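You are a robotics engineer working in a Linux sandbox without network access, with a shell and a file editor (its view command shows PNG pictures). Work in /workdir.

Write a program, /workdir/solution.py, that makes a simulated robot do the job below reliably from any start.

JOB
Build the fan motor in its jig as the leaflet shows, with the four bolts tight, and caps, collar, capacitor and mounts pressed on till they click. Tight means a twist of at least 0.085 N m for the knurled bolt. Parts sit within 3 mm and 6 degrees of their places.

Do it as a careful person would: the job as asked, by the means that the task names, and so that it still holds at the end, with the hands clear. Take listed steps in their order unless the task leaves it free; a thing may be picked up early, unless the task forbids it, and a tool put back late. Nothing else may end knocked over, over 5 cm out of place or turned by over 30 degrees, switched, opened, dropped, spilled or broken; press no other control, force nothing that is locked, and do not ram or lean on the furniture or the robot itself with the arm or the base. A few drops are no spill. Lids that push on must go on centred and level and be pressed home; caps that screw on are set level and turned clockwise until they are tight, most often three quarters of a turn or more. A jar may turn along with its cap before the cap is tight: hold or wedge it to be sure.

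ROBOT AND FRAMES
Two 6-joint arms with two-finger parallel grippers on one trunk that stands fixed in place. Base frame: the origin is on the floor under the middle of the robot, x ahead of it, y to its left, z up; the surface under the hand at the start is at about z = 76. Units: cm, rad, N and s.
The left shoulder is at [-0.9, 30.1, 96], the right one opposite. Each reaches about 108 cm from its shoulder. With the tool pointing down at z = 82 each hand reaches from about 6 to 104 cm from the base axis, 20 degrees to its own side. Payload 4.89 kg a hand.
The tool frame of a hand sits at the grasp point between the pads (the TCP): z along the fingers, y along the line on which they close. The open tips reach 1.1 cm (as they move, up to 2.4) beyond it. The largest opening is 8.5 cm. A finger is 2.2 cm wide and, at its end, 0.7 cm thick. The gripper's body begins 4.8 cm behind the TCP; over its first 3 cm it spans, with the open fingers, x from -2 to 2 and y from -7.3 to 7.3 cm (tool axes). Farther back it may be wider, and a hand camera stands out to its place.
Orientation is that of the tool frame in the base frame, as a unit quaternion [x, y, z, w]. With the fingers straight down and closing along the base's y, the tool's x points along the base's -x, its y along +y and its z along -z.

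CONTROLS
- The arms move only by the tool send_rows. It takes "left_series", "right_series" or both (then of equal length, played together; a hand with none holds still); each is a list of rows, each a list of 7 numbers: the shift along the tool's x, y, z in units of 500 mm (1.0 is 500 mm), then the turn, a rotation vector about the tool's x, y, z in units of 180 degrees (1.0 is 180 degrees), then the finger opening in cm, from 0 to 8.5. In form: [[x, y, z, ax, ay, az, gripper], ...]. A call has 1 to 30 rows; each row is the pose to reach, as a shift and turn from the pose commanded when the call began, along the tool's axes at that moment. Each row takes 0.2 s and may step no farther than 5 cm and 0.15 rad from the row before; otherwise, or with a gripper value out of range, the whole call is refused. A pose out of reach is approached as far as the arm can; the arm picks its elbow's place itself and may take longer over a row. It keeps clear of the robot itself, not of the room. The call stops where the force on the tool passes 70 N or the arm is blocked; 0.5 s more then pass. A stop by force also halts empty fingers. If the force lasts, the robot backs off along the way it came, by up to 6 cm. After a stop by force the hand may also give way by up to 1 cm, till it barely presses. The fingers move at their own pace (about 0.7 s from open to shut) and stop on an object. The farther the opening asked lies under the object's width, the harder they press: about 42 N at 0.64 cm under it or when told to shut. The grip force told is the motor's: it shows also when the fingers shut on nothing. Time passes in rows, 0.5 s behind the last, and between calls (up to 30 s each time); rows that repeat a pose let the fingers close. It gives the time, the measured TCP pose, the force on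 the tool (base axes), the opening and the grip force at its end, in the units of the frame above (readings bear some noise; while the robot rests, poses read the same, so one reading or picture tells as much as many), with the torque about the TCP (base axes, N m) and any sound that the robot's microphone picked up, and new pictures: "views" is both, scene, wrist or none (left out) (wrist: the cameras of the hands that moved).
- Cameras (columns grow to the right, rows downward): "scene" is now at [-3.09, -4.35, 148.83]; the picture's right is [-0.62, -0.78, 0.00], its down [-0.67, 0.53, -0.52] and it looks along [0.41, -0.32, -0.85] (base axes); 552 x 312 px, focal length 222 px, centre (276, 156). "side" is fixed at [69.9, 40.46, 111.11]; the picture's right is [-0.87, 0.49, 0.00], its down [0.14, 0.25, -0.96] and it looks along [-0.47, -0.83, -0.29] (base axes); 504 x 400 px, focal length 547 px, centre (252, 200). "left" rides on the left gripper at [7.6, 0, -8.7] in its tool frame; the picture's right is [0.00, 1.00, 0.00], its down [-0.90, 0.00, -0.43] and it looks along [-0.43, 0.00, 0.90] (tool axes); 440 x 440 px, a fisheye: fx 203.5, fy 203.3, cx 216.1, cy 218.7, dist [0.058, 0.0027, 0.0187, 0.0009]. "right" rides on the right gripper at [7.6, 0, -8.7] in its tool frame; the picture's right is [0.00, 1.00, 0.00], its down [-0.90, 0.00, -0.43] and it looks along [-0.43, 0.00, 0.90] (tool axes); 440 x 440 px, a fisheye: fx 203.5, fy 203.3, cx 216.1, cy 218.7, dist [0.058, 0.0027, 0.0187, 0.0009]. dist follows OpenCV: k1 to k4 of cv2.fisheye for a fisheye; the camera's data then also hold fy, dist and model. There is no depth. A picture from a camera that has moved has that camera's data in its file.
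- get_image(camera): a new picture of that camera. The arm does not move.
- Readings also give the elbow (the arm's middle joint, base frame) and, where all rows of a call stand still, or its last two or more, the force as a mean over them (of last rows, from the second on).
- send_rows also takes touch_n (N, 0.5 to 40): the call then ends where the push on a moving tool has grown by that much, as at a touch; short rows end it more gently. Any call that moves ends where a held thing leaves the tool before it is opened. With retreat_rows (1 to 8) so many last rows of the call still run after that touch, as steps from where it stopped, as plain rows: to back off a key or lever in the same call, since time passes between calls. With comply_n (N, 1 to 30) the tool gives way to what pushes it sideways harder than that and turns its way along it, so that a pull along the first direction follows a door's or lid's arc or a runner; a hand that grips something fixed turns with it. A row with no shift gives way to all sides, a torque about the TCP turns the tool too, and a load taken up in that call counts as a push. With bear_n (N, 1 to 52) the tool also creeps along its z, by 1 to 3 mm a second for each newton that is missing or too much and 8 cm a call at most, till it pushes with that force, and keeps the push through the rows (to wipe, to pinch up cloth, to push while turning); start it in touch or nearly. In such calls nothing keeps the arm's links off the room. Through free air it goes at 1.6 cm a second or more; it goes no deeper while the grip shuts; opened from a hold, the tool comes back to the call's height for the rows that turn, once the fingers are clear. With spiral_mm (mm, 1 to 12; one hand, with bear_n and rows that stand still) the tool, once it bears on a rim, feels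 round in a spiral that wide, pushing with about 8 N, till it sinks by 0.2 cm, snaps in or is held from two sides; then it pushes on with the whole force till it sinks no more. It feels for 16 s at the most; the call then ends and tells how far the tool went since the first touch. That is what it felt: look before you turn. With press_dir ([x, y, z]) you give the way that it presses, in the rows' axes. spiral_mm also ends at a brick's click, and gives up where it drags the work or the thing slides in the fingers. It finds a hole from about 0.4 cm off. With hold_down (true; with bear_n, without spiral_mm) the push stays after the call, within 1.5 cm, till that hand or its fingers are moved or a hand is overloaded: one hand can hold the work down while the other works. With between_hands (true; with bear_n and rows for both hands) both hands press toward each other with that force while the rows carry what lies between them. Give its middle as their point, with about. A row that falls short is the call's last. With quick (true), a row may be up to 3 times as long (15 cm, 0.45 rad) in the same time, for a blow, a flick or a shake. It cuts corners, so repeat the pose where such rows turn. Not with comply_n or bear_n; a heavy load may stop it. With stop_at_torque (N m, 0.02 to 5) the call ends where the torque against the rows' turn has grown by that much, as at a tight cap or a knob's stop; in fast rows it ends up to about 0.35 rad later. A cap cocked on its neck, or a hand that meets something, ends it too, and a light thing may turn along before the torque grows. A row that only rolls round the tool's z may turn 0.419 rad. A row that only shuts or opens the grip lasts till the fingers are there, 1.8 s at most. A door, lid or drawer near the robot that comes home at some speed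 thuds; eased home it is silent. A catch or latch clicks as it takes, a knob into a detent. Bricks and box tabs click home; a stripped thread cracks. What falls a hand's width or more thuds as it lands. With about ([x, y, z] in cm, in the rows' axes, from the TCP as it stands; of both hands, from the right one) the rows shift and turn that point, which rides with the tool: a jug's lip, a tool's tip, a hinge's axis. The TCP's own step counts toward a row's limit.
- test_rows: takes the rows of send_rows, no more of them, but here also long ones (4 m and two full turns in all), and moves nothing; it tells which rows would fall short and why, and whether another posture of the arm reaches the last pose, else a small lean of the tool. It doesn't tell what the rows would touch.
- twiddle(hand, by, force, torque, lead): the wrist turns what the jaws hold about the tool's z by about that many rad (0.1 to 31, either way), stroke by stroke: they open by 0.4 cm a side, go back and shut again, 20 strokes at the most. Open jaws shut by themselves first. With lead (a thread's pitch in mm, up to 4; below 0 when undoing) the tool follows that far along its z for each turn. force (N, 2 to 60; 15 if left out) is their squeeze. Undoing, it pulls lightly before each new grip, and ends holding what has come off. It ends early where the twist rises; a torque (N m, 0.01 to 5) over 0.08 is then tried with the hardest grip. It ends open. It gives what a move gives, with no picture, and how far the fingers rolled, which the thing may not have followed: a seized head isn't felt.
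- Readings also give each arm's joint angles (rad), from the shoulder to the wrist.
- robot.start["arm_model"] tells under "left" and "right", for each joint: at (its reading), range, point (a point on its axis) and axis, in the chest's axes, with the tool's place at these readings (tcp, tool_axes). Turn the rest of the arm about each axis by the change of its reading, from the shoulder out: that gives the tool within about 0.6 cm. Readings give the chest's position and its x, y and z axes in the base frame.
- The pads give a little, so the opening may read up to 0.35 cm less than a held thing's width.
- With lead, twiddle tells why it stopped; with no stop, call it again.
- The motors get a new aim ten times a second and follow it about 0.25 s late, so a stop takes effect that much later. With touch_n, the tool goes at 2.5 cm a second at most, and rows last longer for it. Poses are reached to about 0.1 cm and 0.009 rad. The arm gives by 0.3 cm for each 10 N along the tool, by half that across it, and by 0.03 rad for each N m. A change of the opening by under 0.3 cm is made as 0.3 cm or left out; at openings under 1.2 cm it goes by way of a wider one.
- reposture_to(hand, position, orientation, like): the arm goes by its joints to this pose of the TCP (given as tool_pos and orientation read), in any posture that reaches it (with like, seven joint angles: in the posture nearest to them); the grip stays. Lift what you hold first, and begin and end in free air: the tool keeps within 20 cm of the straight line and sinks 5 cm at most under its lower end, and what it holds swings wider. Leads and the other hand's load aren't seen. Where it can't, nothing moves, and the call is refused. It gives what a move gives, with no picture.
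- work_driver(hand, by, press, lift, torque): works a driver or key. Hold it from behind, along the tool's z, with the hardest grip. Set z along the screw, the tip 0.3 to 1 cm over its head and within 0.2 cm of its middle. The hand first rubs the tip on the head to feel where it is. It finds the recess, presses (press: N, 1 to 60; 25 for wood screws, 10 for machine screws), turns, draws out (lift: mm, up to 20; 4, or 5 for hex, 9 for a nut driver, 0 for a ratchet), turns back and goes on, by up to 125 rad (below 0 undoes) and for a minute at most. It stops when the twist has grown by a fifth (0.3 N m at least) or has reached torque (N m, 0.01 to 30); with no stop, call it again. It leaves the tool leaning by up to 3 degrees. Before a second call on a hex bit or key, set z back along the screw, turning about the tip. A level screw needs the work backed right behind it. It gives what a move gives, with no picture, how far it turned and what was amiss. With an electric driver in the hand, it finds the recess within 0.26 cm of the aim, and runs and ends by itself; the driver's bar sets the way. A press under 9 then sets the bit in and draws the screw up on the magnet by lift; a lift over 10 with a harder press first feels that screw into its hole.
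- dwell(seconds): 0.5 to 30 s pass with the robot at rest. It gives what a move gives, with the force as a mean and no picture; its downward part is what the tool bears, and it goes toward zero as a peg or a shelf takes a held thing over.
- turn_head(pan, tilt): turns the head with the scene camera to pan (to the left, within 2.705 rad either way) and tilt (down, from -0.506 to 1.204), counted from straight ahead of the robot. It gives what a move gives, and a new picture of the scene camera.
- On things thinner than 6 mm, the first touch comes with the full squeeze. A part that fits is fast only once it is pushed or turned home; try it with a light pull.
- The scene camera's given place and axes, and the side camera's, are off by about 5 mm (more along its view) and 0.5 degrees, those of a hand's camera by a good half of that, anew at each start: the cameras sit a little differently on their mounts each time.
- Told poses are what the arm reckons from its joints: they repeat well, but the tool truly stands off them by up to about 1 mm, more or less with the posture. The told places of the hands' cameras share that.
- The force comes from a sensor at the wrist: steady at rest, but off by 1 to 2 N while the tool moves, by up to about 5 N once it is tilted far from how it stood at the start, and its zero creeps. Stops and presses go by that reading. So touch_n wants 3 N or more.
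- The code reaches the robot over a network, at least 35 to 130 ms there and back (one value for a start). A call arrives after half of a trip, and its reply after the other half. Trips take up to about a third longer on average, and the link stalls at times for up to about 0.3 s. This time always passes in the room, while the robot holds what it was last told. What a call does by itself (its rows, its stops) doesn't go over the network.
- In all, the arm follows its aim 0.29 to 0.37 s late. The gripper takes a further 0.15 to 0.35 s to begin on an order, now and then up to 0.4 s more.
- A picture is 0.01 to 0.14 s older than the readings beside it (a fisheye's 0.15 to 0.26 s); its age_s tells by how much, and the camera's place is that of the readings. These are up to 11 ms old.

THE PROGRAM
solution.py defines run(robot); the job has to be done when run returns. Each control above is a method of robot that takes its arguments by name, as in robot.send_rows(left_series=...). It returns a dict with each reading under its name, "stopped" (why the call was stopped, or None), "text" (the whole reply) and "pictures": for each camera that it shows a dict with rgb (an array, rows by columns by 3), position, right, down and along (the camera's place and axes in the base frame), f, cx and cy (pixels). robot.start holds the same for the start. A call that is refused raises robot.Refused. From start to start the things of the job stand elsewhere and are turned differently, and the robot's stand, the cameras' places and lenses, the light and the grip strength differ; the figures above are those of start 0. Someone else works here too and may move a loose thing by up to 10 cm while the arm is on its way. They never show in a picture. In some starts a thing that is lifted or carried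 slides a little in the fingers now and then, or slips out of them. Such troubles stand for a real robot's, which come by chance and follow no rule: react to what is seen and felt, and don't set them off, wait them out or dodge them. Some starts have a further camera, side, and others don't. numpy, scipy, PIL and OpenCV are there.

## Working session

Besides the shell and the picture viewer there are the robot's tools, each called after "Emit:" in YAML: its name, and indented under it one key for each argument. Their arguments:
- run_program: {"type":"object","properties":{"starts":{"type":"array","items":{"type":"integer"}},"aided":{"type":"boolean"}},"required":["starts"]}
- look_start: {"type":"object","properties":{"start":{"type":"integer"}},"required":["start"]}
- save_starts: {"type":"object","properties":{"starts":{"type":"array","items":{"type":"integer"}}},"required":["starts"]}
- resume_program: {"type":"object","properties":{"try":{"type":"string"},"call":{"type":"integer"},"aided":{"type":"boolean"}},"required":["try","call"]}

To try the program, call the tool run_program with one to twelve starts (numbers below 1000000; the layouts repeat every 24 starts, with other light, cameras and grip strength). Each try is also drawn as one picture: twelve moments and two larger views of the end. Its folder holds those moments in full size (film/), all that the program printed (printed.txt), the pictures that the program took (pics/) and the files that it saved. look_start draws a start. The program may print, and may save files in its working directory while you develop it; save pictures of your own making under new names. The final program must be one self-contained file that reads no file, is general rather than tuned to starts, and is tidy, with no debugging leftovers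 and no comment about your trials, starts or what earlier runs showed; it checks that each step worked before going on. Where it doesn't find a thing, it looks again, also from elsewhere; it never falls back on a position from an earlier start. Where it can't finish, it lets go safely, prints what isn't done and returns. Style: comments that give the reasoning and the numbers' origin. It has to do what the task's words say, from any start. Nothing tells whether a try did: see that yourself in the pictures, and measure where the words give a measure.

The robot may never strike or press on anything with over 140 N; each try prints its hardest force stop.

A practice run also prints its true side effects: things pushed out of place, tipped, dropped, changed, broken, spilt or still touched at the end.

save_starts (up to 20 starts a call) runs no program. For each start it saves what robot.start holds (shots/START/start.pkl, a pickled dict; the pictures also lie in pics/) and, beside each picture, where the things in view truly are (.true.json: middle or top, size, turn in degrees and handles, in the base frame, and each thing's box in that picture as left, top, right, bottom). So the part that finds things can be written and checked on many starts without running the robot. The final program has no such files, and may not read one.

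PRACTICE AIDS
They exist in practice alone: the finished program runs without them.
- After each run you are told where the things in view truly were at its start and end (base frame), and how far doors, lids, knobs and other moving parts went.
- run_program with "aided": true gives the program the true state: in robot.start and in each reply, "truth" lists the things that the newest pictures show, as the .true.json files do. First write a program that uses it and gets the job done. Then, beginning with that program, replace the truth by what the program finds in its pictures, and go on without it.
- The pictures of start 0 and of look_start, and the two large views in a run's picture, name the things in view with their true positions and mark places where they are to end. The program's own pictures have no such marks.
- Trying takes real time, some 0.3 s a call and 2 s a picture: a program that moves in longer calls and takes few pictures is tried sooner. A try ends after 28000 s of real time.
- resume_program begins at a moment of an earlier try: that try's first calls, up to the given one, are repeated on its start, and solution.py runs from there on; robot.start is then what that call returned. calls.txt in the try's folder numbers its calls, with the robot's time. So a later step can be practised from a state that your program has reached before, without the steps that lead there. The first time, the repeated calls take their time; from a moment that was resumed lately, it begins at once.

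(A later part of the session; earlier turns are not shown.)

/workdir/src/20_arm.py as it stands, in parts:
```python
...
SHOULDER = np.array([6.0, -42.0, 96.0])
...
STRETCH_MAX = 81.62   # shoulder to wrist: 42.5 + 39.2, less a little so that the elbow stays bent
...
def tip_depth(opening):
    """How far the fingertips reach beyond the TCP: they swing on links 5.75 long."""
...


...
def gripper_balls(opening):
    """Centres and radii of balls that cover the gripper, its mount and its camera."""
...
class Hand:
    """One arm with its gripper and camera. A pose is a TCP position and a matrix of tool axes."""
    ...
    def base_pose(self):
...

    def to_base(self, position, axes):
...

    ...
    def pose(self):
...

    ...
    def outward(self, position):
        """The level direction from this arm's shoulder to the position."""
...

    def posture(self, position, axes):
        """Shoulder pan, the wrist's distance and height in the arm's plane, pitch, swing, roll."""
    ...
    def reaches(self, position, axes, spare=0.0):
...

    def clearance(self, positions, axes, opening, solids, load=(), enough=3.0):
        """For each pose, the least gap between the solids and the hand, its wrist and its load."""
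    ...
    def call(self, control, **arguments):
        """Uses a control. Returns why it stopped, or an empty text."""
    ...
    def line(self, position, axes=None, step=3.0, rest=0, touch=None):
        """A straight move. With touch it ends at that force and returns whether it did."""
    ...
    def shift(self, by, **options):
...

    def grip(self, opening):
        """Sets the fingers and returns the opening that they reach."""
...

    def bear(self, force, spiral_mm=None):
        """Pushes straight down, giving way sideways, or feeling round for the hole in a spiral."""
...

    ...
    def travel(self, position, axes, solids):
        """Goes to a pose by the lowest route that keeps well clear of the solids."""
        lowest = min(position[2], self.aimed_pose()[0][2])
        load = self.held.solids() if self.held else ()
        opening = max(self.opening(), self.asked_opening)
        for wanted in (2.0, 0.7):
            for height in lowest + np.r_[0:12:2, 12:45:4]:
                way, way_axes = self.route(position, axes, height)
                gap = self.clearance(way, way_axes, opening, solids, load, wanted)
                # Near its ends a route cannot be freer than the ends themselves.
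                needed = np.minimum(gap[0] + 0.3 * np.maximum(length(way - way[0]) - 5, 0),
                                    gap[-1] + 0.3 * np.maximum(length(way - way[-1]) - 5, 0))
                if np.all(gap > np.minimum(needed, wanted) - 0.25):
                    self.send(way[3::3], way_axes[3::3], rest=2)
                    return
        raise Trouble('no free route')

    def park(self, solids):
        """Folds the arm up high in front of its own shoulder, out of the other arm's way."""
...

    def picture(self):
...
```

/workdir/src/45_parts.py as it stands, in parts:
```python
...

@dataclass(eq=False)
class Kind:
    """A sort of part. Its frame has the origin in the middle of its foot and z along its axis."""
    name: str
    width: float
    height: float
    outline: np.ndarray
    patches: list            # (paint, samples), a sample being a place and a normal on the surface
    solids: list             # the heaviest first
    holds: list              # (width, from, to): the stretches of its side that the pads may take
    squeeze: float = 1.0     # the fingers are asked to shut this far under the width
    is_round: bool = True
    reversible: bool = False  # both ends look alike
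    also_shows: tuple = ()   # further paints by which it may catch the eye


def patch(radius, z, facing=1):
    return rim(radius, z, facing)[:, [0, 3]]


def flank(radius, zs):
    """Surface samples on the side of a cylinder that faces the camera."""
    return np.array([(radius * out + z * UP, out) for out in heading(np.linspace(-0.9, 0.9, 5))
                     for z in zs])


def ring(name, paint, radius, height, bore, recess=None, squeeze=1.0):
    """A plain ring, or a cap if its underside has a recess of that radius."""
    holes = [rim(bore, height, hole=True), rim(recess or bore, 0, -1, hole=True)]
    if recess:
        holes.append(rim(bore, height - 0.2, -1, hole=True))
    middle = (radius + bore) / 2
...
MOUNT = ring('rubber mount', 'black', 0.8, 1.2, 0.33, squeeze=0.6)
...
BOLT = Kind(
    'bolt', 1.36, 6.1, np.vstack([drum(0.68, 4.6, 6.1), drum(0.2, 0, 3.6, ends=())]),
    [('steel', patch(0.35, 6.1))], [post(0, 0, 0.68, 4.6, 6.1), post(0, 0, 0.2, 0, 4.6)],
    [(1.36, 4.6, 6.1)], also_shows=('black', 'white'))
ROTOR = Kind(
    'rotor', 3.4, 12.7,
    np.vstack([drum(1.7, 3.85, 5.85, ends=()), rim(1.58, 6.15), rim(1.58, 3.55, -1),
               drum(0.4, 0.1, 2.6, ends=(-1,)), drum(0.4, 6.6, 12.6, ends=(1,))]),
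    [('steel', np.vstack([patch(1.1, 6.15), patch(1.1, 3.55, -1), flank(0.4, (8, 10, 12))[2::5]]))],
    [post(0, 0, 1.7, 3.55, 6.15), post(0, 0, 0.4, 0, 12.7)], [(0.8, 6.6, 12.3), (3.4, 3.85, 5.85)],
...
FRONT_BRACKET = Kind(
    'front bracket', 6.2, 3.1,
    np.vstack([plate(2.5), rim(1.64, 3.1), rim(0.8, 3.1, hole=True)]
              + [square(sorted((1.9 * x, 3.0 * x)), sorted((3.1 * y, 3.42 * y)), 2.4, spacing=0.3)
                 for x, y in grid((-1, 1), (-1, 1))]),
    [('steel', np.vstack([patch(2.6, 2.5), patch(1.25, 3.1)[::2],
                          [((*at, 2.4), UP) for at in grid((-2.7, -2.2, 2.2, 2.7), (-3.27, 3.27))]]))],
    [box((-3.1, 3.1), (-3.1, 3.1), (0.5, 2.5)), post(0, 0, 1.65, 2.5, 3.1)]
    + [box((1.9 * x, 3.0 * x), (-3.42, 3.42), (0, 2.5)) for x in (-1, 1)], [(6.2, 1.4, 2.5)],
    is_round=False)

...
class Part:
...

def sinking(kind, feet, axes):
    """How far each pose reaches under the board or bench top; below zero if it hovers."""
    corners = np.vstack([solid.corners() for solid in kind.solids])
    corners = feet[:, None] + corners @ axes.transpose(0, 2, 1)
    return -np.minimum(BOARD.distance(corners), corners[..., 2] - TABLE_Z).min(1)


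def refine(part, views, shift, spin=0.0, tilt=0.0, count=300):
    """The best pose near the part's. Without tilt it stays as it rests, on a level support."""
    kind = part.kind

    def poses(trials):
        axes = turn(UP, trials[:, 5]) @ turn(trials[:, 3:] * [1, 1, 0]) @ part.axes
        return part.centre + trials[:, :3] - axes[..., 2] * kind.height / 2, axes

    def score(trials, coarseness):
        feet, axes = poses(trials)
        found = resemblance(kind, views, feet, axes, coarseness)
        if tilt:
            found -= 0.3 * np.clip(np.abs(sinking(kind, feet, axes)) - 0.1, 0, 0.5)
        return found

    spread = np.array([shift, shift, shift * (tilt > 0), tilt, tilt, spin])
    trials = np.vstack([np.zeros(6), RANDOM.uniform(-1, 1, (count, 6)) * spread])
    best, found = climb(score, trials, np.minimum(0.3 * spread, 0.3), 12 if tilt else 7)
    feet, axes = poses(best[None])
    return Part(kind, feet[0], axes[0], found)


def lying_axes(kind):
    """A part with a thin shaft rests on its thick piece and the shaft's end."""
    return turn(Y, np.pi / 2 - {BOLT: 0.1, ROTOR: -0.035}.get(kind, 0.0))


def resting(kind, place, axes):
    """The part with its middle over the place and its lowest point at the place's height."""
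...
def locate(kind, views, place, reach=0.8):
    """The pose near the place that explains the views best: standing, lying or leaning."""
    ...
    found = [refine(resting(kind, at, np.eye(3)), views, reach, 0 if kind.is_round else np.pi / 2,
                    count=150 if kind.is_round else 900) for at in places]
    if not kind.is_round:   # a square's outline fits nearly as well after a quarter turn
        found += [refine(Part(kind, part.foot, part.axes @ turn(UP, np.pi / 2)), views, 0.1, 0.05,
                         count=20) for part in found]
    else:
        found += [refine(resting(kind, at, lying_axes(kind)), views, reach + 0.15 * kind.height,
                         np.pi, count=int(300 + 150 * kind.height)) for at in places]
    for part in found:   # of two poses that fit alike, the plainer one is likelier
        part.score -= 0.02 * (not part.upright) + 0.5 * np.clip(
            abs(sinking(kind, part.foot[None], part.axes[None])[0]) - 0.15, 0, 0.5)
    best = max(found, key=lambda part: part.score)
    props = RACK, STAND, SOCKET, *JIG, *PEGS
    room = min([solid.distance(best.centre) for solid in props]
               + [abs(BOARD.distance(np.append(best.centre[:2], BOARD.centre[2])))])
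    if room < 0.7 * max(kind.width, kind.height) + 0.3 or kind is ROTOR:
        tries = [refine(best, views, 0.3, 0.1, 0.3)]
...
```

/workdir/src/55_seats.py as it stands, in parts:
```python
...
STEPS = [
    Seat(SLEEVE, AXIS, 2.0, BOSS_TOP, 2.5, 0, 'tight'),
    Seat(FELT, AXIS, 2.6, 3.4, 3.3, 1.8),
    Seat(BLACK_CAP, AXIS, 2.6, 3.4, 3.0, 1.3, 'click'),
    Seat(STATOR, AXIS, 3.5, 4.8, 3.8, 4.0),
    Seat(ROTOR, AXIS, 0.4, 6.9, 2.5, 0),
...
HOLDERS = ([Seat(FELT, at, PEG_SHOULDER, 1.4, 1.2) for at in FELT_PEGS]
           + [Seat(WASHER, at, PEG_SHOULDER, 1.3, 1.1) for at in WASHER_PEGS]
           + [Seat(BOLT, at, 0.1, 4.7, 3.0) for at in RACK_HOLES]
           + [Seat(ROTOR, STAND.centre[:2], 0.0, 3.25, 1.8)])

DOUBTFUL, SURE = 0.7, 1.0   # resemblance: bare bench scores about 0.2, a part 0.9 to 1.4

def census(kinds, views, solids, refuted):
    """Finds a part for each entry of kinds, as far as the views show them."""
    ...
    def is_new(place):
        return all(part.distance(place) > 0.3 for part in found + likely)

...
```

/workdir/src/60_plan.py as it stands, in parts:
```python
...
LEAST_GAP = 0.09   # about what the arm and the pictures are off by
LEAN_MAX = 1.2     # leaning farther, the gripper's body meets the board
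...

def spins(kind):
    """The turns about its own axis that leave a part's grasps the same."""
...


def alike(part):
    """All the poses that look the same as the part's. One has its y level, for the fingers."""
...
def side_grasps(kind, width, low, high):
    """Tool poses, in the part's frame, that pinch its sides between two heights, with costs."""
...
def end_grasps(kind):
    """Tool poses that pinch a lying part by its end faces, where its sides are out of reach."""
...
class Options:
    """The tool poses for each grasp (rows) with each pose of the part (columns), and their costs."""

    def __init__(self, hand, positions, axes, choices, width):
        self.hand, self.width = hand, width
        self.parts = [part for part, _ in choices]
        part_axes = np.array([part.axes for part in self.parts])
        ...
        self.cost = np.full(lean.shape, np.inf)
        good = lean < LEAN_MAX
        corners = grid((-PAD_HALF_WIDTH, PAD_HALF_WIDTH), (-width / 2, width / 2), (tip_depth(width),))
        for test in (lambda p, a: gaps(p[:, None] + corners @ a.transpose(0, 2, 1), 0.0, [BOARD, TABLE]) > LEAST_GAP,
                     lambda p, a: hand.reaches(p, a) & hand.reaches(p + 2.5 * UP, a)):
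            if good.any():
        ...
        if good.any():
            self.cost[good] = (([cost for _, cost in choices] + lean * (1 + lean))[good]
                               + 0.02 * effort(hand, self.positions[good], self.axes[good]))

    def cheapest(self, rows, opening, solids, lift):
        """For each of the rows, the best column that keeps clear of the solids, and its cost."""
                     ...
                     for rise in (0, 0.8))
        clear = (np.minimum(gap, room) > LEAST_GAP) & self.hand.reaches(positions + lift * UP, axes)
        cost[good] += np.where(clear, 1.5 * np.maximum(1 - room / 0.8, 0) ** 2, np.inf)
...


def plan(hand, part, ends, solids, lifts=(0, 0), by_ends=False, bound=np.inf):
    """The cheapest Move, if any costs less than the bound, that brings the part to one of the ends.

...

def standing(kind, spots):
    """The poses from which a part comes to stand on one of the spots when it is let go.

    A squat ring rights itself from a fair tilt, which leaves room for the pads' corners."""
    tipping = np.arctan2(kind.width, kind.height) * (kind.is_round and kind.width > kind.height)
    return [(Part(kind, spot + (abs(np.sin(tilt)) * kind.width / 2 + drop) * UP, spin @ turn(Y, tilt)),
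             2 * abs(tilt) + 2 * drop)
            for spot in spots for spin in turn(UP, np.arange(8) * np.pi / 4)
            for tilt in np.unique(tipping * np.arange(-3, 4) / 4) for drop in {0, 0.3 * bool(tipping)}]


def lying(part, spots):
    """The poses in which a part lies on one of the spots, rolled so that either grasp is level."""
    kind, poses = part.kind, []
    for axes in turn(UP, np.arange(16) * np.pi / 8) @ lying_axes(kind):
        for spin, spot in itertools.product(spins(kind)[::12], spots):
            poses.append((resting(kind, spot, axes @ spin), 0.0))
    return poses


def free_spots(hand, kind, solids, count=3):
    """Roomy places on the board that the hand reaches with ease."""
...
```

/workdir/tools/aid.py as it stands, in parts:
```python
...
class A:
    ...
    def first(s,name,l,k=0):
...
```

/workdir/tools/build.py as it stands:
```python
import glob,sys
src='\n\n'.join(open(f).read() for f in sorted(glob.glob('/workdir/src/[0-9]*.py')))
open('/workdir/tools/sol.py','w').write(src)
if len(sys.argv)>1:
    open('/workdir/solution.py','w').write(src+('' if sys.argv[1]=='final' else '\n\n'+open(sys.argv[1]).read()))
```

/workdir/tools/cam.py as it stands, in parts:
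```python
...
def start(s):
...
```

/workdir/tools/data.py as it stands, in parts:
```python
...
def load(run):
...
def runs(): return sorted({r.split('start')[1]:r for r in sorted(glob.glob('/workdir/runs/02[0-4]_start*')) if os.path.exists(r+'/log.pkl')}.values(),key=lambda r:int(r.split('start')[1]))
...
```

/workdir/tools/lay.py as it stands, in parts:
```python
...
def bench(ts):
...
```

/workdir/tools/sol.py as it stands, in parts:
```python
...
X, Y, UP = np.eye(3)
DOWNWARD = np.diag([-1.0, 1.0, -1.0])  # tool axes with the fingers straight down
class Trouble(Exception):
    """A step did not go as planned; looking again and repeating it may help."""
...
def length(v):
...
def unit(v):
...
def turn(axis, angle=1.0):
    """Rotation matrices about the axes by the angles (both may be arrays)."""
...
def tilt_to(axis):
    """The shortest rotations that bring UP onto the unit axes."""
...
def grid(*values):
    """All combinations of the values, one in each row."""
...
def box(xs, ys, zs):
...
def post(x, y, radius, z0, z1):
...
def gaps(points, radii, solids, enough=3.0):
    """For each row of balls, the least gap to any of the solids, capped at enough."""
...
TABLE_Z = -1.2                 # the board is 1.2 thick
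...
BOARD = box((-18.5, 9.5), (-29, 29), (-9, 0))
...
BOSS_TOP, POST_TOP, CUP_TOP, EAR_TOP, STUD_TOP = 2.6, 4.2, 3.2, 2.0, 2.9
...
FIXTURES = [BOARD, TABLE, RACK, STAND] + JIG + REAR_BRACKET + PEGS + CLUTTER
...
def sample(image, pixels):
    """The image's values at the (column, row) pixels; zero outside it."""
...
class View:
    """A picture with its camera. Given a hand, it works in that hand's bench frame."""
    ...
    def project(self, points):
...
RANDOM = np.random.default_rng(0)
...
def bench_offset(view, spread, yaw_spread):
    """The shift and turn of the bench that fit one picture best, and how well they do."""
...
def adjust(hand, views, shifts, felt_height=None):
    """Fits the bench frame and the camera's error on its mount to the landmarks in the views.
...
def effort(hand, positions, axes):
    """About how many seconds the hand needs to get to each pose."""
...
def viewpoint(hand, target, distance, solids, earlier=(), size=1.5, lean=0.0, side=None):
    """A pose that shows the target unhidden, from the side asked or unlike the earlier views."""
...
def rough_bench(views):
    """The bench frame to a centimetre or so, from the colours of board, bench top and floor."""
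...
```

View /workdir/tmp/m.png

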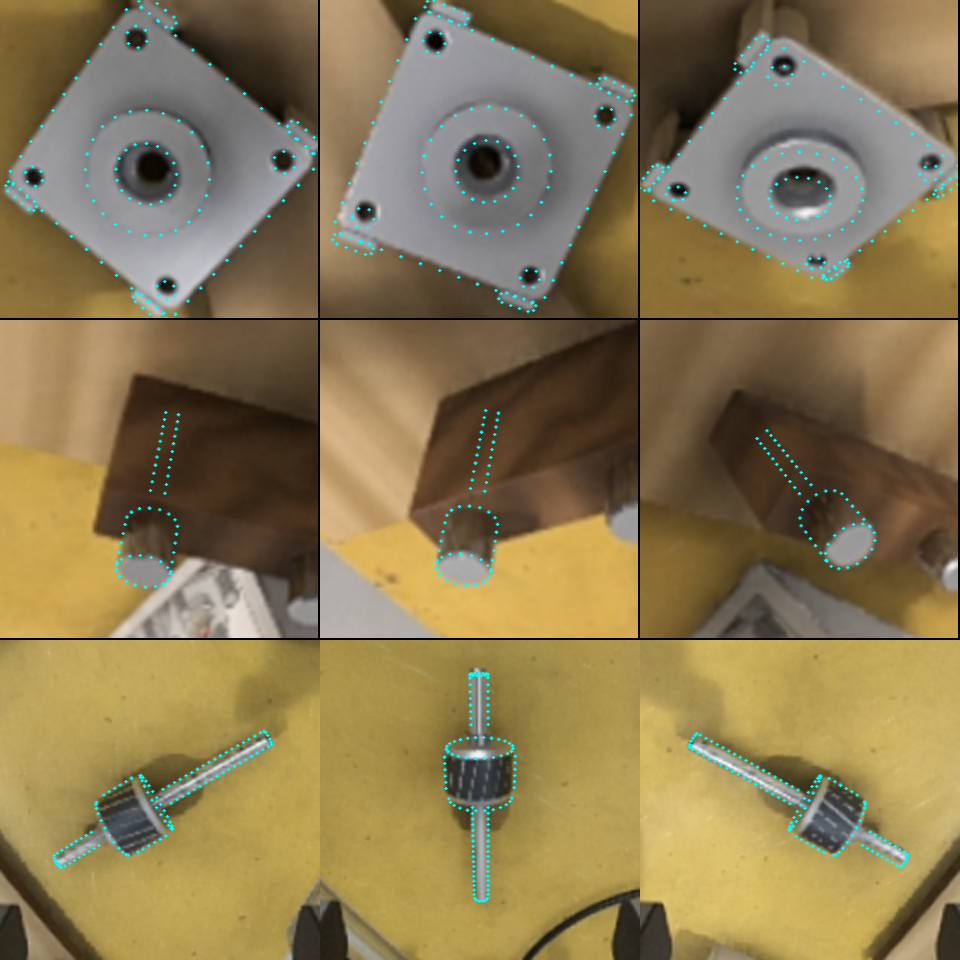

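```bash
cd /workdir && grep -h "twiddle" runs/01[78]_start7/calls.txt | head -4 | cut -c1-300; grep -h -i "spiral" runs/01*/printed.txt | head -3 | cut -c1-400
python3 - <<'E'
p='/workdir/src/45_parts.py'; s=open(p).read()
s=s.replace("""    [box((-3.1, 3.1), (-3.1, 3.1), (0.5, 2.5)), post(0, 0, 1.65, 2.5, 3.1)]
    + [box((1.9 * x, 3.0 * x), (-3.42, 3.42), (0, 2.5)) for x in (-1, 1)], [(6.2, 1.4, 2.5)],
    is_round=False)""","""    [box((-3.1, 3.1), (-3.1, 3.1), (2.1, 2.5)), post(0, 0, 1.65, 2.5, 3.1)]
    + [box((1.9 * x, 3.0 * x), (1.9 * y, 3.42 * y), (0, 2.5)) for x, y in grid((-1, 1), (-1, 1))],
    [(6.2, 1.4, 2.5)], is_round=False)""")
s=s.replace("flank(0.4, (8, 10, 12))[2::5]]))],","flank(0.4, (8, 10, 12))[2::5]])),\n     ('black', flank(1.7, (4.4, 5.3)))],")
s=s.replace("ROTOR: -0.035","ROTOR: -0.017")
s=s.replace(" + 0.3 or kind is ROTOR:"," + 0.3:")
s=s.replace("""            found -= 0.3 * np.clip(np.abs(sinking(kind, feet, axes)) - 0.1, 0, 0.5)
""","""            found -= 0.3 * unsupported(kind, feet, axes)
""")
old=s[s.index("def sinking("):s.index("def refine(")]
s=s.replace(old,'''def unsupported(kind, feet, axes):
    """How far each pose clearly sinks into the board and bench top, or hovers over them."""
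    corners = np.vstack([solid.corners() for solid in kind.solids])
    corners = feet[:, None] + corners @ axes.transpose(0, 2, 1)
    gap = np.minimum(BOARD.distance(corners), corners[..., 2] - TABLE_Z).min(1)
    return np.clip(np.abs(gap) - 0.05 - 0.03 * kind.width, 0, 0.5)


''')
s=s.replace("""        part.score -= 0.02 * (not part.upright) + 0.5 * np.clip(
            abs(sinking(kind, part.foot[None], part.axes[None])[0]) - 0.15, 0, 0.5)
""","""        part.score -= (0.02 * (not part.upright)
                       + 0.5 * unsupported(kind, part.foot[None], part.axes[None])[0])
""")
open(p,'w').write(s)
p='/workdir/src/55_seats.py'; s=open(p).read()
s=s.replace("return all(part.distance(place) > 0.3 for part in found + likely)","return all(part.distance(place + np.outer((0, 1.4), UP)).min() > 0.3\n                   for part in found + likely)")
s=s.replace("""DOUBTFUL, SURE""","""

def holder_of(part):
    \"\"\"The seat in which the part sits, or None.\"\"\"
    for seat in HOLDERS + STEPS:
        if (seat.kind is part.kind and length(part.foot[:2] - seat.at) < 0.6
                and seat.home - 0.3 < part.foot[2] < seat.mouth + 0.3):
            return seat
    return None


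DOUBTFUL, SURE""",1).replace("\n\n\n\ndef holder_of","\n\n\ndef holder_of")
open(p,'w').write(s)
p='/workdir/src/20_arm.py'; s=open(p).read()
s=s.replace("opening = max(self.opening(), self.asked_opening)","opening = self.opening() if self.held else self.asked_opening")
open(p,'w').write(s)
p='/workdir/src/60_plan.py'; s=open(p).read()
old=s[s.index("@dataclass(eq=False)\nclass Move"):s.index("def spins(")]
s=s.replace(old,'''@dataclass(eq=False)
class Goal:
    choices: list          # pairs of a pose for the part and its cost
    seat: Seat = None
    lean_max: float = LEAN_MAX


@dataclass(eq=False)
class Move:
    cost: float
    hand: Hand
    width: float
    opening: float
    held: Part             # in the tool frame
    start: Part
    end: Part
    seat: Seat


def tool_pose(held, part):
    """Where the tool has to be for the part that it holds to have the given part's pose."""
    axes = part.axes @ held.axes.T
    return part.foot - axes @ held.foot, axes


def lift_of(seat):
    """How far a part goes straight up or down before it is free of the seat, or of the bench."""
    return seat.mouth - seat.home + 1.2 if seat else 2.0


''')
s=s.replace("def __init__(self, hand, positions, axes, choices, width):\n        self.hand, self.width = hand, width\n        self.parts = [part for part, _ in choices]","def __init__(self, hand, positions, axes, width, goal):\n        self.hand, self.width, self.lift = hand, width, lift_of(goal.seat)\n        self.parts = [part for part, _ in goal.choices]")
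s=s.replace("good = lean < LEAN_MAX","good = lean < goal.lean_max")
s=s.replace("hand.reaches(p + 2.5 * UP, a)","hand.reaches(p + max(self.lift, 3) * UP, a)")
s=s.replace("for _, cost in choices]","for _, cost in goal.choices]")
s=s.replace("def cheapest(self, rows, opening, solids, lift):","def cheapest(self, rows, opening, solids):")
s=s.replace("clear = (np.minimum(gap, room) > LEAST_GAP) & self.hand.reaches(positions + lift * UP, axes)","clear = np.minimum(gap, room) > LEAST_GAP")
old=s[s.index("def plan("):s.index("def standing(")]
s=s.replace(old,'''def plan(hand, part, goal, solids, by_ends=False, bound=np.inf):
    """The cheapest Move that brings the part to the goal, or None if none is under the bound."""
    kind, source, best = part.kind, Goal(alike(part), holder_of(part)), None
    families = [(hold[0], *side_grasps(kind, *hold)) for hold in kind.holds]
    if by_ends and kind.is_round and kind.height < 5:
        families.append((kind.height, *end_grasps(kind)))
    for width, positions, axes, costs in families:
        usable = np.isfinite(Options(hand, positions, axes, width, source).cost.min(1))
        balls, radii = gripper_balls(width + 0.5)
        balls = positions[usable, None] + balls @ axes[usable].transpose(0, 2, 1)
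        usable[usable] = gaps(balls, radii, kind.solids) > 0.2
        if not usable.any():
            continue
        positions, axes, costs = positions[usable], axes[usable], costs[usable]
        picks, places = (Options(hand, positions, axes, width, end) for end in (source, goal))
        least = costs + picks.cost.min(1) + places.cost.min(1)
        for play, price in ((1.0, 0.0), (0.5, 0.5)):
            for rows in np.array_split(np.argsort(least), len(least) // 12 + 1):
                rows = rows[least[rows] + price < 0.85 * bound]   # small gains aren't worth the time
                if not len(rows):
                    break
                starts, start_costs = picks.cheapest(rows, width + play, solids)
                ends, end_costs = places.cheapest(rows, width + play, solids)
                totals = price + costs[rows] + start_costs + end_costs
                i = totals.argmin()
                if totals[i] < bound:
                    bound = totals[i]
                    held = Part(kind, -positions[rows[i]] @ axes[rows[i]], axes[rows[i]].T)
                    best = Move(bound, hand, width, width + play, held, picks.parts[starts[i]],
                                places.parts[ends[i]], goal.seat)
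    return best


def seated(seat, lean_max=LEAN_MAX):
    """The goal of fitting the seat. The front bracket's tabs go towards the ears."""
    ways = spins(seat.kind)[::2 if seat.kind is FRONT_BRACKET else 1]
    return Goal([(Part(seat.kind, seat.part().foot, axes), 0.0) for axes in ways], seat, lean_max)


''')
old=s[s.index("def standing("):s.index("def free_spots(")]
s=s.replace(old,'''def standing(kind, spots):
    """The goal of standing on one of the spots.

    A squat ring rights itself when let go at a tilt, which leaves room for the pads' corners."""
    tipping = np.arctan2(kind.width, kind.height) * (kind.is_round and kind.width > kind.height)
    releases = np.unique(grid(tipping * np.arange(-3, 4) / 4, (0, 0.3 * bool(tipping))), axis=0)
    return Goal([(Part(kind, spot + (abs(np.sin(tilt)) * kind.width / 2 + drop) * UP,
                       spin @ turn(Y, tilt)), 3.5 * abs(tilt) + 2 * drop)
                 for spot in spots for spin in turn(UP, np.arange(8) * np.pi / 4)
                 for tilt, drop in releases])


def lying(kind, spots):
    """The goal of lying on one of the spots."""
    return Goal([(resting(kind, spot, spin @ lying_axes(kind) @ roll), 0.0) for spot in spots
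                 for spin in spins(kind)[::2] for roll in spins(kind)[::12]])


''')
open(p,'w').write(s)
E
cat > src/70_bench.py <<'E'
# --------------------------------------------------------------------------------------------------
# Knowing the bench
# --------------------------------------------------------------------------------------------------

UNSEEN = box((-22, 30), (-40, 48), (-60, 13))   # any part, even the standing rotor, is under this
MOTOR = np.array([0.0, 0.0, 3.0])
STATIONS = [(1, -17), (-15, -19), (-15, 1), (-15, 22), (4, 30), (5, 12)]
FAR_STATIONS = [(17, -14), (0, -32), (-10, 8), (-10, 36), (18, 27), (17, 7)]


class Bench:
    """Both hands, and what they know of the things on the bench."""

    def __init__(self, robot):
        self.robot = robot
        self.hands = [Hand(robot, 'right'), Hand(robot, 'left')]   # the one nearer the jig first
        self.unparked = list(self.hands)
        self.steps = list(STEPS)   # those still to do
        self.fitted = []
        self.loose = None          # None while nothing is known of the loose parts
        self.refuted = []          # what looked like a part from afar, but not from close by

    def solids(self, but=None):
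        found = FIXTURES + [solid for part in self.fitted for solid in part.solids()]
        if self.loose is None:
            return found + [UNSEEN]
        for part in self.loose:
            if part is not but:
                found += part.solids()
                if part.kind is ROTOR and part.upright:   # it topples at the lightest touch
                    found += [post(*part.foot[:2], 2.2, -1, part.foot[2] + 6.5),
                              post(*part.foot[:2], 1.0, -1, part.foot[2] + 13)]
        return found

    def go(self, hand, position, axes, opening=None):
        """Sends the other arm home and this one to the pose. Fingers shut first, but open last."""
        for other in self.unparked:
            if other is not hand:
                other.park(self.solids())
        self.unparked = [hand]
        opening = hand.asked_opening if opening is None else opening
        hand.asked_opening = min(opening, hand.asked_opening)
        hand.travel(position, axes, self.solids())
        if opening > hand.asked_opening:
            hand.grip(opening)

    def look(self, hand, target, distance, earlier=(), **wishes):
        self.go(hand, *viewpoint(hand, target, distance, self.solids(), earlier, **wishes))
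        return hand.picture()

    def find_frame(self):
        """Finds the bench roughly, then to a few millimetres. Returns the view that showed it."""
        views = [View(data) for data in self.robot.start['pictures'].values()]
        for pan in (0.0, -0.7, 0.7, 0.0):
            _, yaw, origin = rough_bench(views)
            for hand in self.hands:
                hand.origin, hand.axes = origin, turn(UP, yaw)
            # The right hand is nearer the bolts, so it is preferred while it reaches the jig.
            self.hands.sort(key=lambda hand: (max(length((origin - SHOULDER * hand.mirror)[:2]), 83),
                                              hand.name != 'right'))
            hand = self.hands[0]
            view = self.look(hand, MOTOR, 26)
            offset, score = bench_offset(view, 2.2, 0.05)
            if score > 0.2:   # a true fit scores about 0.35, a false one about 0.1
                hand.origin, hand.axes = hand.to_base(offset[:3], turn(UP, offset[3]))
                return View(view.data, hand, view.opening)
            views.append(View(self.robot.turn_head(pan=pan, tilt=0.85)['pictures']['scene']))
        raise Trouble('the board with the jig is not to be seen')

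    def calibrate(self, hand, views):
        misfit = adjust(hand, views, [bench_offset(view, 0.9, 0.004)[0][:3] for view in views])
        if misfit > 0.6:   # sound fits leave about 0.3 pixels
            raise Trouble('the jig does not look as expected')

    def measure_jig(self, hand):
        """Fits the hand's bench frame and camera to close views of the jig from all sides."""
        views = []
        for distance, lean in ((24, 0), (17, 0), (17, 0), (18, 0.5), (18, 0.5), (24, 0)):
            views.append(self.look(hand, MOTOR, distance, views[-3:], size=3, lean=lean))
        self.calibrate(hand, views)
        return views

    def overviews(self, stations):
        """Pictures from high over the stations, a little to the front to see behind the board."""
        self.loose, views = None, []
        for station in stations + RANDOM.uniform(-1.5, 1.5, (len(stations), 2)):
            side = UP - 0.35 * X if station[0] < -12 else None
            for hand in self.hands:
                try:
                    views.append(self.look(hand, np.append(station, 0), 25, side=side))
                    break
                except Trouble as trouble:
                    print(f'The {hand.name} hand cannot look there: {trouble}')
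        return views

    def take_stock(self, views=None):
        """Finds the parts that are still loose, looking farther out if some are missing."""
        views = views or self.overviews([(-3, -2)] + STATIONS)
        wanted = [seat.kind for seat in self.steps]
        hiding = [solid for solid in self.solids() if solid is not UNSEEN]
        found = census(wanted, views, hiding, self.refuted)
        if len(found) < len(wanted):
            found = census(wanted, views + self.overviews(FAR_STATIONS), hiding, self.refuted)
        self.loose = found

    def examine(self, part):
        """Measures a loose part from close by. Returns its new record and the views."""
        kind, held_up = part.kind, holder_of(part)
        size = kind.width if held_up and kind is BOLT else max(kind.width, kind.height)
        target = part.foot + 5.5 * UP if held_up and kind is BOLT else part.centre
        hand = min(self.hands, key=lambda hand: max(
            length(hand.posture(target + 8 * UP, DOWNWARD)[1:3]), STRETCH_MAX + 3))
        views = []
        for _ in range(1 if held_up else 2):
            views.append(self.look(hand, target, 14 + 0.5 * size, views, size=0.6 + 0.6 * size))
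        found = refine(part, views, 0.25) if held_up else locate(kind, views, target)
        if not held_up and not (found.upright and found.score > SURE):
            # A look at its end tells which way round it lies.
            side = UP + 0.9 * unit(found.axes[:, 2] * [1, 1, 0])
            views.append(self.look(hand, target, 14 + 0.5 * size, size=0.6 + 0.6 * size, side=side))
            found = max((locate(kind, views, found.centre, reach) for reach in (0.3, 0.8)),
                        key=lambda found: found.score)
        if found.score < DOUBTFUL + 0.05:
            self.refuted.append(part)
            self.loose = None
            raise Trouble(f'the {kind.name} is not where it seemed to be')
        self.loose[self.loose.index(part)] = found
        return found, views
E
cat > src/80_job.py <<'E'
# --------------------------------------------------------------------------------------------------
# The job
# --------------------------------------------------------------------------------------------------

TOUCH = 4            # just over what the force sensor is off by while the tool moves
HEIGHT_PLAY = 0.15   # half of what the job allows; fingertips tell heights to about 0.05
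BOLT_TORQUE = 0.11   # N m: the job's 0.085 with a margin for the sensor's noise
BOLT_PITCH = 0.7     # mm


class Job(Bench):
    """Handles the parts."""

    def stance(self, hand, point, opening, slides=(0,)):
        """The freest upright pose with the fingertips at the point, or slid along their edges."""
        lean, spin, slide = grid(np.r_[0:0.3:0.02], np.arange(24) * np.pi / 12, slides).T
        axes = turn(np.cross(hand.outward(point), UP), lean) @ turn(UP, spin) @ DOWNWARD
        positions = point + slide[:, None] * axes[..., 0] - tip_depth(opening) * axes[..., 2]
        cost = 10 * lean + 5 * np.abs(axes[:, 2, 0]) + np.abs(slide)
        cost[~hand.reaches(positions, axes) | ~hand.reaches(positions + 5 * UP, axes)] = np.inf
        if np.isinf(cost.min()):
            raise Trouble('the jig is out of reach')
        positions, axes, cost = (a[cost < cost.min() + 1] for a in (positions, axes, cost))
        room = hand.clearance(positions + UP, axes, opening, self.solids(), enough=0.8)
        roll = hand.posture(positions, axes)[:, 5]
        best = np.argmin(cost + 3 * (0.8 - room) ** 2 + 0.02 * effort(hand, positions, axes)
                         + 0.3 * np.maximum(np.abs(roll) - 1.5, 0))
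        return positions[best], axes[best]

    def feel(self, point, opening, rise, slides=(0,)):
        """Comes down on the point from so far above it. Returns how much higher the tips touch."""
        hand = self.hands[0]
        position, axes = self.stance(hand, point, opening, slides)
        self.go(hand, position + rise * UP, axes, opening)
        hand.line(position - 0.6 * UP, step=0.3, touch=TOUCH)
        return hand.tips()[2] - point[2]

    def settle_in(self):
        """Finds the bench and the parts, and calibrates the hands at the jig."""
        views = [self.find_frame()]
        main, helper = self.hands
        self.hands = [main]
        try:
            views += self.overviews(STATIONS)
            self.calibrate(main, views)
            self.take_stock(views)
            views = self.measure_jig(main)
            excess = self.feel(BOSS_TOP * UP, 1.8, 1.5)
            main.shift(3 * UP)
            if abs(excess) > 0.3:
                raise Trouble('the rear bracket is not felt where it is seen')
            adjust(main, views, np.zeros((len(views), 3)), main.origin[2] + excess)
        finally:
            self.hands = [main, helper]
        helper.origin, helper.axes = main.origin, main.axes
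        try:
            self.measure_jig(helper)
        except Trouble as trouble:
            print(f'Going on without the {helper.name} hand: {trouble}')
            self.hands = [main]

    # Picking and placing

    def ways_to_rest(self, kind, solids):
        """The goals at which a part can wait to be taken anew, the handiest first."""
        spots = free_spots(self.hands[0], kind, solids)
        taken = [holder_of(part) for part in self.loose or []]
        goals = [seated(seat) for seat in HOLDERS if seat.kind is kind and seat not in taken]
        if kind not in (ROTOR, BOLT):
            goals.append(standing(kind, spots))
        return goals + [lying(kind, spots)] * kind.is_round

    def best_move(self, part, first_goal=None):
        """A move to the first goal, or else to a place where the part is easier to take."""
        solids = self.solids(but=part)
        goals = self.ways_to_rest(part.kind, solids)
        for goal in [first_goal] * bool(first_goal) + goals:
            best = None
            for hand in self.hands:   # the helper is only called if it does clearly better
                bound = best.cost - 0.6 if best else np.inf
                if bound > 0:
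                    best = plan(hand, part, goal, solids, goal is goals[-1], bound) or best
            if best:
                return best
        return None

    def pick(self, move, part, views):
        """Takes the part, after a last look from just above it."""
        hand, kind = move.hand, part.kind
        position, axes = tool_pose(move.held, move.start)
        way = unit(UP - axes[2, 1] * axes[:, 1])   # upward, along the pads
        top = max(solid.corners()[:, 2].max() for solid in part.solids())
        tips = position + axes[:, 2] * tip_depth(move.width)
        rise = top - tips[2] + 2.0
        self.go(hand, position + rise * way, axes, move.opening)
        view = hand.picture()
        seen = refine(part, [view], 0.6, count=150)
        if seen.score < 0.55 * part.score or length(seen.centre - part.centre) > 0.45:
            raise Trouble(f'the {kind.name} has moved')
        correction = refine(part, views + [view, view], 0.1, count=40).centre - part.centre
        hand.line(position + correction + (rise - 1.0) * way)
        hand.line(position + correction, step=0.4, rest=2, touch=TOUCH)
        miss = (hand.pose()[0] - position - correction) @ axes
        if length(miss) > 0.3:
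            hand.shift(rise * way)
            raise Trouble(f'the fingers met something on their way to the {kind.name}')
        width = hand.grip(move.width - kind.squeeze)
        if not -min(0.4, kind.squeeze) < width - move.width < 0.25:
            hand.grip(move.opening)
            hand.shift(rise * way)
            raise Trouble(f'the fingers shut to {width:.2f} cm on the {kind.name}')
        # The pads centre the part between them; along them it stays where it was.
        hand.held = Part(kind, move.held.foot - miss * [1, 0, 1], move.held.axes)
        self.loose.remove(part)
        hand.shift(lift_of(holder_of(part)) * UP, step=1.0)

    def place(self, move):
        """Lowers the held part until it bears, feeling for the hole if need be, and lets it go."""
        hand, seat, kind = move.hand, move.seat, move.end.kind
        position, axes = tool_pose(hand.held, move.end)
        lift = lift_of(seat)
        self.go(hand, position + lift * UP, axes)
        hand.line(position - (0.2 if seat else 0.05) * UP, step=0.25, touch=TOUCH)
        for spiral_mm in (3, 4, 4, None) if seat else (None,):
            if hand.pose()[0][2] - position[2] < (seat.caught - seat.home if seat else 0.7):
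                break
            if spiral_mm is None:
                hand.line(np.append(hand.pose()[0][:2], position[2] + lift), step=1.0)
                raise Trouble(f'the {kind.name} does not go down to its place')
            hand.bear(10, spiral_mm)
            hand.line(hand.pose()[0])
            hand.line(np.append(hand.pose()[0][:2], position[2] - 0.2), step=0.25, touch=TOUCH)
        short = hand.pose()[0][2] - position[2]
        hand.held = None
        hand.grip(move.opening)
        top = max(move.end.foot[2] + short + kind.height, seat.mouth if seat else kind.width)
        hand.shift((top + 1.5 - hand.tips()[2]) * UP, step=1.5)
        return short

    def set_aside(self, move):
        self.place(move)
        end = move.end
        if end.axes[2, 2] > 0.3 and not move.seat:   # it has righted itself
            end = resting(end.kind, end.centre * [1, 1, 0], tilt_to(end.axes[:, 2]).T @ end.axes)
        self.loose.append(end)

    def put_down(self, move):
        """Sets the part aside that a hand still holds after a move went wrong."""
        hand, held, solids = move.hand, move.hand.held, self.solids()
        for goal in self.ways_to_rest(held.kind, solids):
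            options = Options(hand, -held.foot[None] @ held.axes, held.axes.T[None], move.width, goal)
            if np.isfinite(options.cost).any():
                columns, costs = options.cheapest(np.array([0]), move.opening, solids)
                if np.isfinite(costs[0]):
                    move.end, move.seat = options.parts[columns[0]], goal.seat
                    return self.set_aside(move)
        raise Trouble(f'there is no room to put the {held.kind.name} down')

    # Pressing and screwing

    def press_home(self, seat, short):
        """Checks the part's height with the fingertips, and pushes it home as hard as it needs."""
        hand, top = self.hands[0], np.array([*seat.at, seat.home + seat.kind.height])
        rise = max(short, seat.mouth - top[2]) + 0.8
        slides = (-0.6, -0.3, 0, 0.3, 0.6) if seat.kind is MOUNT else (0,)
        excess = self.feel(top, seat.tips, rise, slides)
        forces = {'loose': [10, 20], 'thread': []}.get(seat.fit, [20, 30, 40, 50, 52])
        clicked = seat.fit != 'click'
        while forces and excess > -2 * HEIGHT_PLAY:
            clicked = clicked or any(hand.sounds for hand in self.hands)
            if clicked and excess < 0.6 * HEIGHT_PLAY:
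                break
            hand.bear(forces[0])
            before, excess = excess, hand.tips()[2] - top[2]
            if before - excess < 0.15:
                forces.pop(0)
        hand.line(hand.pose()[0] + (rise - excess + 0.5) * UP, step=1.5)
        if abs(excess) > HEIGHT_PLAY:
            raise Trouble(f'the top of the {seat.kind.name} is felt {excess:+.2f} cm off its place')

    def tighten(self, seat):
        """Screws a bolt in by its knurled head until the twist rises to the torque."""
        hand, opening = self.hands[0], BOLT.width + 0.8
        # The pads take the head's upper part, so that the fingers' links pass over the shaft.
        position, axes = self.stance(hand, np.array([*seat.at, 9.2]), opening)
        self.go(hand, position + 2 * UP, axes, opening)
        if hand.line(position, step=0.4, rest=2, touch=TOUCH):
            raise Trouble('the fingers met something on their way to the bolt')
        for _ in range(3):   # it takes about six turns
            stop = hand.call('twiddle', hand=hand.name, by=25, lead=BOLT_PITCH, force=20,
                             torque=BOLT_TORQUE)
            hand.aim, hand.asked_opening = hand.base_pose(), opening
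            if stop:
                break
        hand.grip(opening)
        hand.shift(2.5 * UP)
        if 'torque asked' not in stop:
            raise Trouble(f'the bolt does not get tight ({stop})')

    # The steps

    def bring(self, seat, patience):
        """Moves a part for the seat: onto it if it can, else to where it is easier to take.

        Returns how far over its home it was let go, or None if it is not there yet."""
        if not any(part.kind is seat.kind for part in self.loose or []):
            self.take_stock()
        parts = [part for part in self.loose if part.kind is seat.kind]
        if not parts:
            raise Trouble(f'the {seat.kind.name} is not to be seen')
        # Of two alike, the one nearer the jig goes first: the growing motor will hem it in.
        part, views = self.examine(min(parts, key=lambda part: length(part.centre)))
        lean_max = LEAN_MAX if seat.kind is BOLT or not patience else 0.3
        move = self.best_move(part, None if part.leaning else seated(seat, lean_max))
        neighbours = sorted((other for other in self.loose if other is not part),
                            key=lambda other: other.distance(part.centre) - other.kind.height / 2)
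        for neighbour in neighbours[:3]:
            if not move:
                part, views = self.examine(neighbour)
                move = self.best_move(part)
        if not move:
            raise Trouble(f'the fingers cannot get at the {seat.kind.name}')
        try:
            self.pick(move, part, views)
            for hand in self.hands:
                hand.sounds.clear()
            return self.place(move) if move.seat is seat else self.set_aside(move)
        except Trouble:
            hand = move.hand
            if hand.held and hand.grip(hand.asked_opening) > move.width - min(0.4, part.kind.squeeze):
                self.put_down(move)
            hand.held = None
            raise

    def do_step(self, seat):
        for attempt in range(10):
            try:
                short = self.bring(seat, patience=attempt < 4)
                if short is not None:
                    if seat.fit == 'thread':
                        self.tighten(seat)
                    self.press_home(seat, short)
                    return
            except Trouble as trouble:
                print(f'Trying again: {trouble}.')
        raise Trouble(f'the {seat.kind.name} could not be fitted')

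    def build(self):
        self.settle_in()
        while self.steps:
            self.do_step(self.steps[0])
            self.fitted.append(self.steps.pop(0).part())


def run(robot):
    job = Job(robot)
    try:
        job.build()
        print('The fan motor is built.')
    except Trouble as trouble:
        print(f'Stopped: {trouble}. Not done:', ', '.join(seat.kind.name for seat in job.steps))
    for hand in job.unparked:
        hand.park(job.solids())
E
python3 tools/build.py; ./py tools/tsurvey.py | tr '|' '\n' | grep -E "runs|rotor|front|stato| s$"
```

```text
219 299.1 s twiddle
222 322.9 s twiddle
225 350.4 s twiddle
228 400.1 s twiddle
/workdir/runs/020_start0 
 stato 1.21(4,34 T0)*0.02/T0 
 front 1.02(7,-12 T0)*0.05/T0 
 rotor 1.01(5,15 T0)*0.05/T0 
/workdir/runs/020_start1 
 stato 1.08(2,35 T0)*0.03/T0 
 front 0.98(10,-19 T12)*0.26/T10 
 rotor 0.82(9,27 T0)*0.06/T0 
/workdir/runs/020_start6 
 stato 1.17(4,11 T0)*0.07/T0 
 front 1.00(6,-12 T0)*0.06/T0 
 rotor 0.89(5,25 T0)*0.10/T0 
/workdir/runs/020_start21 
 stato 1.17(3,12 T0)*0.03/T0 
 front 0.94(4,-17 T0)*0.06/T0 
 rotor 0.82(21,21 T91)*1.70/T92 
```

```bash
cd /workdir && python3 - <<'E'
p='/workdir/src/45_parts.py'; s=open(p).read()
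s=s.replace("""    for part in found:   # of two poses""","""        if not kind.reversible:   # and a lying part's after a half turn about its thickest piece
            part, half_turn = max(found[len(places):], key=lambda part: part.score), turn(UP, np.pi)
            pivot = part.solids()[0].centre
            found.append(refine(Part(kind, pivot + half_turn @ (part.foot - pivot),
                                     half_turn @ part.axes), views, 0.4, 0.1, count=100))
    for part in found:   # of two poses""")
open(p,'w').write(s)
E
python3 tools/build.py
cat > tmp/t7.py <<'E'
from tsurvey import *
for r in runs():
    h,log,T=load(r)
    L=[l for l in log if l['tag']=='rotor'][:3]; vs=[l['view'] for l in L]
    p=locate(ROTOR,vs,L[0]['P']+[1,0.5,0]); print(r[-7:],round(p.score,2),p.centre-L[0]['P'])
    for v in vs:
        ax=p.axes; side=unit(np.cross(ax[:,2],v.position-p.foot)); ax=np.stack([np.cross(side,ax[:,2]),side,ax[:,2]],-1)
        px=v.project(p.foot+flank(1.7,np.linspace(4.2,5.5,6))[:,0]@ax.T)
        t=np.stack([sample(m,px) for m in v.maps['tone']],-1); print('   ',np.median(t,0),t.std(0))
E
./py tmp/t7.py
cat > tools/tplan.py <<'E'
from tsurvey import *
class R:
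    def __init__(s,st): s.start=pickle.load(open(f'/workdir/shots/{st}/start.pkl','rb'))
def lean(held,part): return np.degrees(np.arccos(np.clip(-tool_pose(held,part)[1][2,2],-1,1)))
if __name__=='__main__':
  for r in runs():
    h,log,T=load(r); vs=[l['view'] for l in log if l['tag'] in('survey',)]+[log[0]['view'],log[5]['view']]
    j=Job(R(r.split('start')[1]))
    for hd in j.hands: hd.origin,hd.axes=h.origin,h.axes
    j.hands.sort(key=lambda hand: (max(length((h.origin - SHOULDER * hand.mirror)[:2]), 83), hand.name != 'right'))
    if not os.path.exists(r+'/cen.pkl'): pickle.dump([(p.kind.name,p.foot,p.axes,p.score) for p in census([s.kind for s in STEPS],vs,FIXTURES,[])],open(r+'/cen.pkl','wb'))
    K={s.kind.name:s.kind for s in STEPS}
    j.loose=[Part(K[a],b,c,d) for a,b,c,d in pickle.load(open(r+'/cen.pkl','rb'))]
    out=[]
    for seat in STEPS:
        for k in range(4):
            p=min([p for p in j.loose if p.kind is seat.kind],key=lambda p:length(p.centre)); t=time.time()
            m=j.best_move(p,None if p.leaning else seated(seat,LEAN_MAX if seat.kind is BOLT else 0.3)); j.loose.remove(p)
            if not m: out.append(p.kind.name+' NONE'); break
            out.append('%s%s %s c%.1f L%.0f/%.0f%s %.0fs'%(p.kind.name[:5],'' if m.seat is seat else '>T%.0f'%np.degrees(np.arccos(m.end.axes[2,2])),m.hand.name[0],m.cost,lean(m.held,m.start),lean(m.held,m.end),'' if m.opening-m.width>.9 else ' tight',time.time()-t))
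            if m.seat is seat: break
            j.place=lambda m:0; j.set_aside(m)
        j.fitted.append(seat.part())
    print(r[-7:],*out,sep=' | ')
E
./py tools/tplan.py
```

```text
_start0 1.01 [ 0.003 -0.032  0.05 ]
    [ 0.207  0.378 -0.829] [0.017 0.052 0.152]
    [ 0.142  0.337 -0.809] [0.012 0.027 0.143]
    [ 0.189  0.443 -0.852] [0.028 0.051 0.237]
_start1 1.01 [0.01  0.03  0.049]
    [ 0.201  0.577 -0.544] [0.023 0.106 0.121]
    [ 0.162  0.427 -0.272] [0.016 0.12  0.192]
    [ 0.165  0.457 -0.432] [0.019 0.185 0.133]
_start6 0.96 [-0.007 -0.01   0.05 ]
    [ 0.129  0.245 -0.524] [0.026 0.051 0.216]
    [ 0.167  0.411 -0.643] [0.015 0.098 0.149]
    [ 0.197  0.359 -0.803] [0.029 0.061 0.262]
start21 0.93 [-0.033 -0.034  0.096]
    [ 0.013  0.162 -0.387] [0.056 0.135 0.185]
    [-0.018  0.102 -0.52 ] [0.059 0.14  0.19 ]
    [ 0.027  0.115 -0.606] [0.049 0.109 0.18 ]
_start0 | sleev>T0 r c0.9 L22/0 3s | sleev r c0.7 L0/0 5s | felt  r c0.1 L0/0 0s | black r c0.2 L0/0 0s | stato r c0.1 L0/0 0s | rotor r c0.1 L0/0 2s | nylon r c0.6 L0/0 2s | fibre r c0.4 L6/6 1s | front r c0.1 L0/0 0s | sleev r c0.7 L0/0 4s | bolt r c0.1 L0/0 1s | bolt r c0.1 L0/0 1s | bolt r c0.1 L0/0 1s | bolt r c0.1 L0/0 1s | felt  r c0.1 L0/0 0s | brass r c1.2 L15/15 0s | colla r c0.2 L0/0 0s | capac>T0 l c3.1 L45/45 4s | capac r c0.2 L0/0 2s | rubbe>T0 l c0.1 L0/0 15s | rubbe r c0.3 L0/0 1s | rubbe r c0.3 L0/0 1s
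_start1 | sleev r c0.6 L0/0 5s | felt  r c0.1 L0/0 0s | black r c0.2 L0/0 0s | stato r c0.1 L0/0 0s | rotor r c0.1 L0/0 2s | nylon r c0.6 L0/0 2s | fibre r c0.1 L0/0 1s | front>T0 r c0.3 L4/6 0s | front r c0.1 L0/0 0s | sleev r c0.6 L0/0 5s | bolt r c0.1 L0/0 1s | bolt r c0.1 L0/0 1s | bolt r c0.1 L0/0 1s | bolt r c0.1 L0/0 1s | felt  r c0.1 L0/0 0s | brass>T0 r c1.6 L34/15 2s | brass r c0.2 L0/0 0s | colla r c0.1 L0/0 0s | capac>T0 r c3.1 L53/38 2s | capac r c0.1 L0/0 1s | rubbe r c0.3 L0/0 1s | rubbe r c0.3 L0/0 1s
_start6 | sleev r c0.7 L0/0 5s | felt  r c0.1 L0/0 0s | black>T0 r c1.3 L32/10 1s | black r c0.2 L0/0 0s | stato r c0.1 L0/0 0s | rotor r c0.1 L0/0 2s | nylon>T90 r c3.5 L45/0 tight 29s | nylon>T14 r c3.8 L8/68 0s | nylon r c0.6 L0/0 2s | fibre r c0.1 L0/0 0s | front r c0.1 L0/0 0s | sleev r c0.7 L0/0 5s | bolt r c0.1 L0/0 1s | bolt r c0.1 L0/0 1s | bolt r c0.2 L3/3 1s | bolt r c0.1 L0/0 1s | felt  r c0.1 L0/0 0s | brass r c0.2 L0/0 0s | colla>T0 r c4.1 L41/60 1s | colla r c0.1 L0/0 0s | capac>T0 r c5.2 L53/38 tight 28s | capac r c0.1 L0/0 1s | rubbe r c0.3 L0/0 1s | rubbe r c0.3 L0/0 1s
start21 | sleev l c0.7 L0/0 5s | felt  l c0.1 L0/0 0s | black>T0 l c1.1 L25/10 1s | black l c0.2 L0/0 0s | stato l c0.1 L0/0 0s | rotor>T0 l c3.8 L23/68 42s | rotor l c0.1 L0/0 2s | nylon l c0.6 L0/0 3s | fibre l c0.1 L0/0 1s | front l c0.2 L3/3 0s | sleev l c0.6 L0/0 6s | bolt l c1.4 L22/23 2s | bolt l c0.9 L15/15 1s | bolt l c1.5 L22/22 1s | bolt l c0.9 L15/15 1s | felt  l c0.1 L0/0 0s | brass l c0.2 L0/0 0s | colla l c0.2 L0/0 0s | capac>T0 l c3.1 L45/45 2s | capac l c0.1 L0/0 1s | rubbe l c0.3 L0/0 1s | rubbe l c0.3 L0/0 1s
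```

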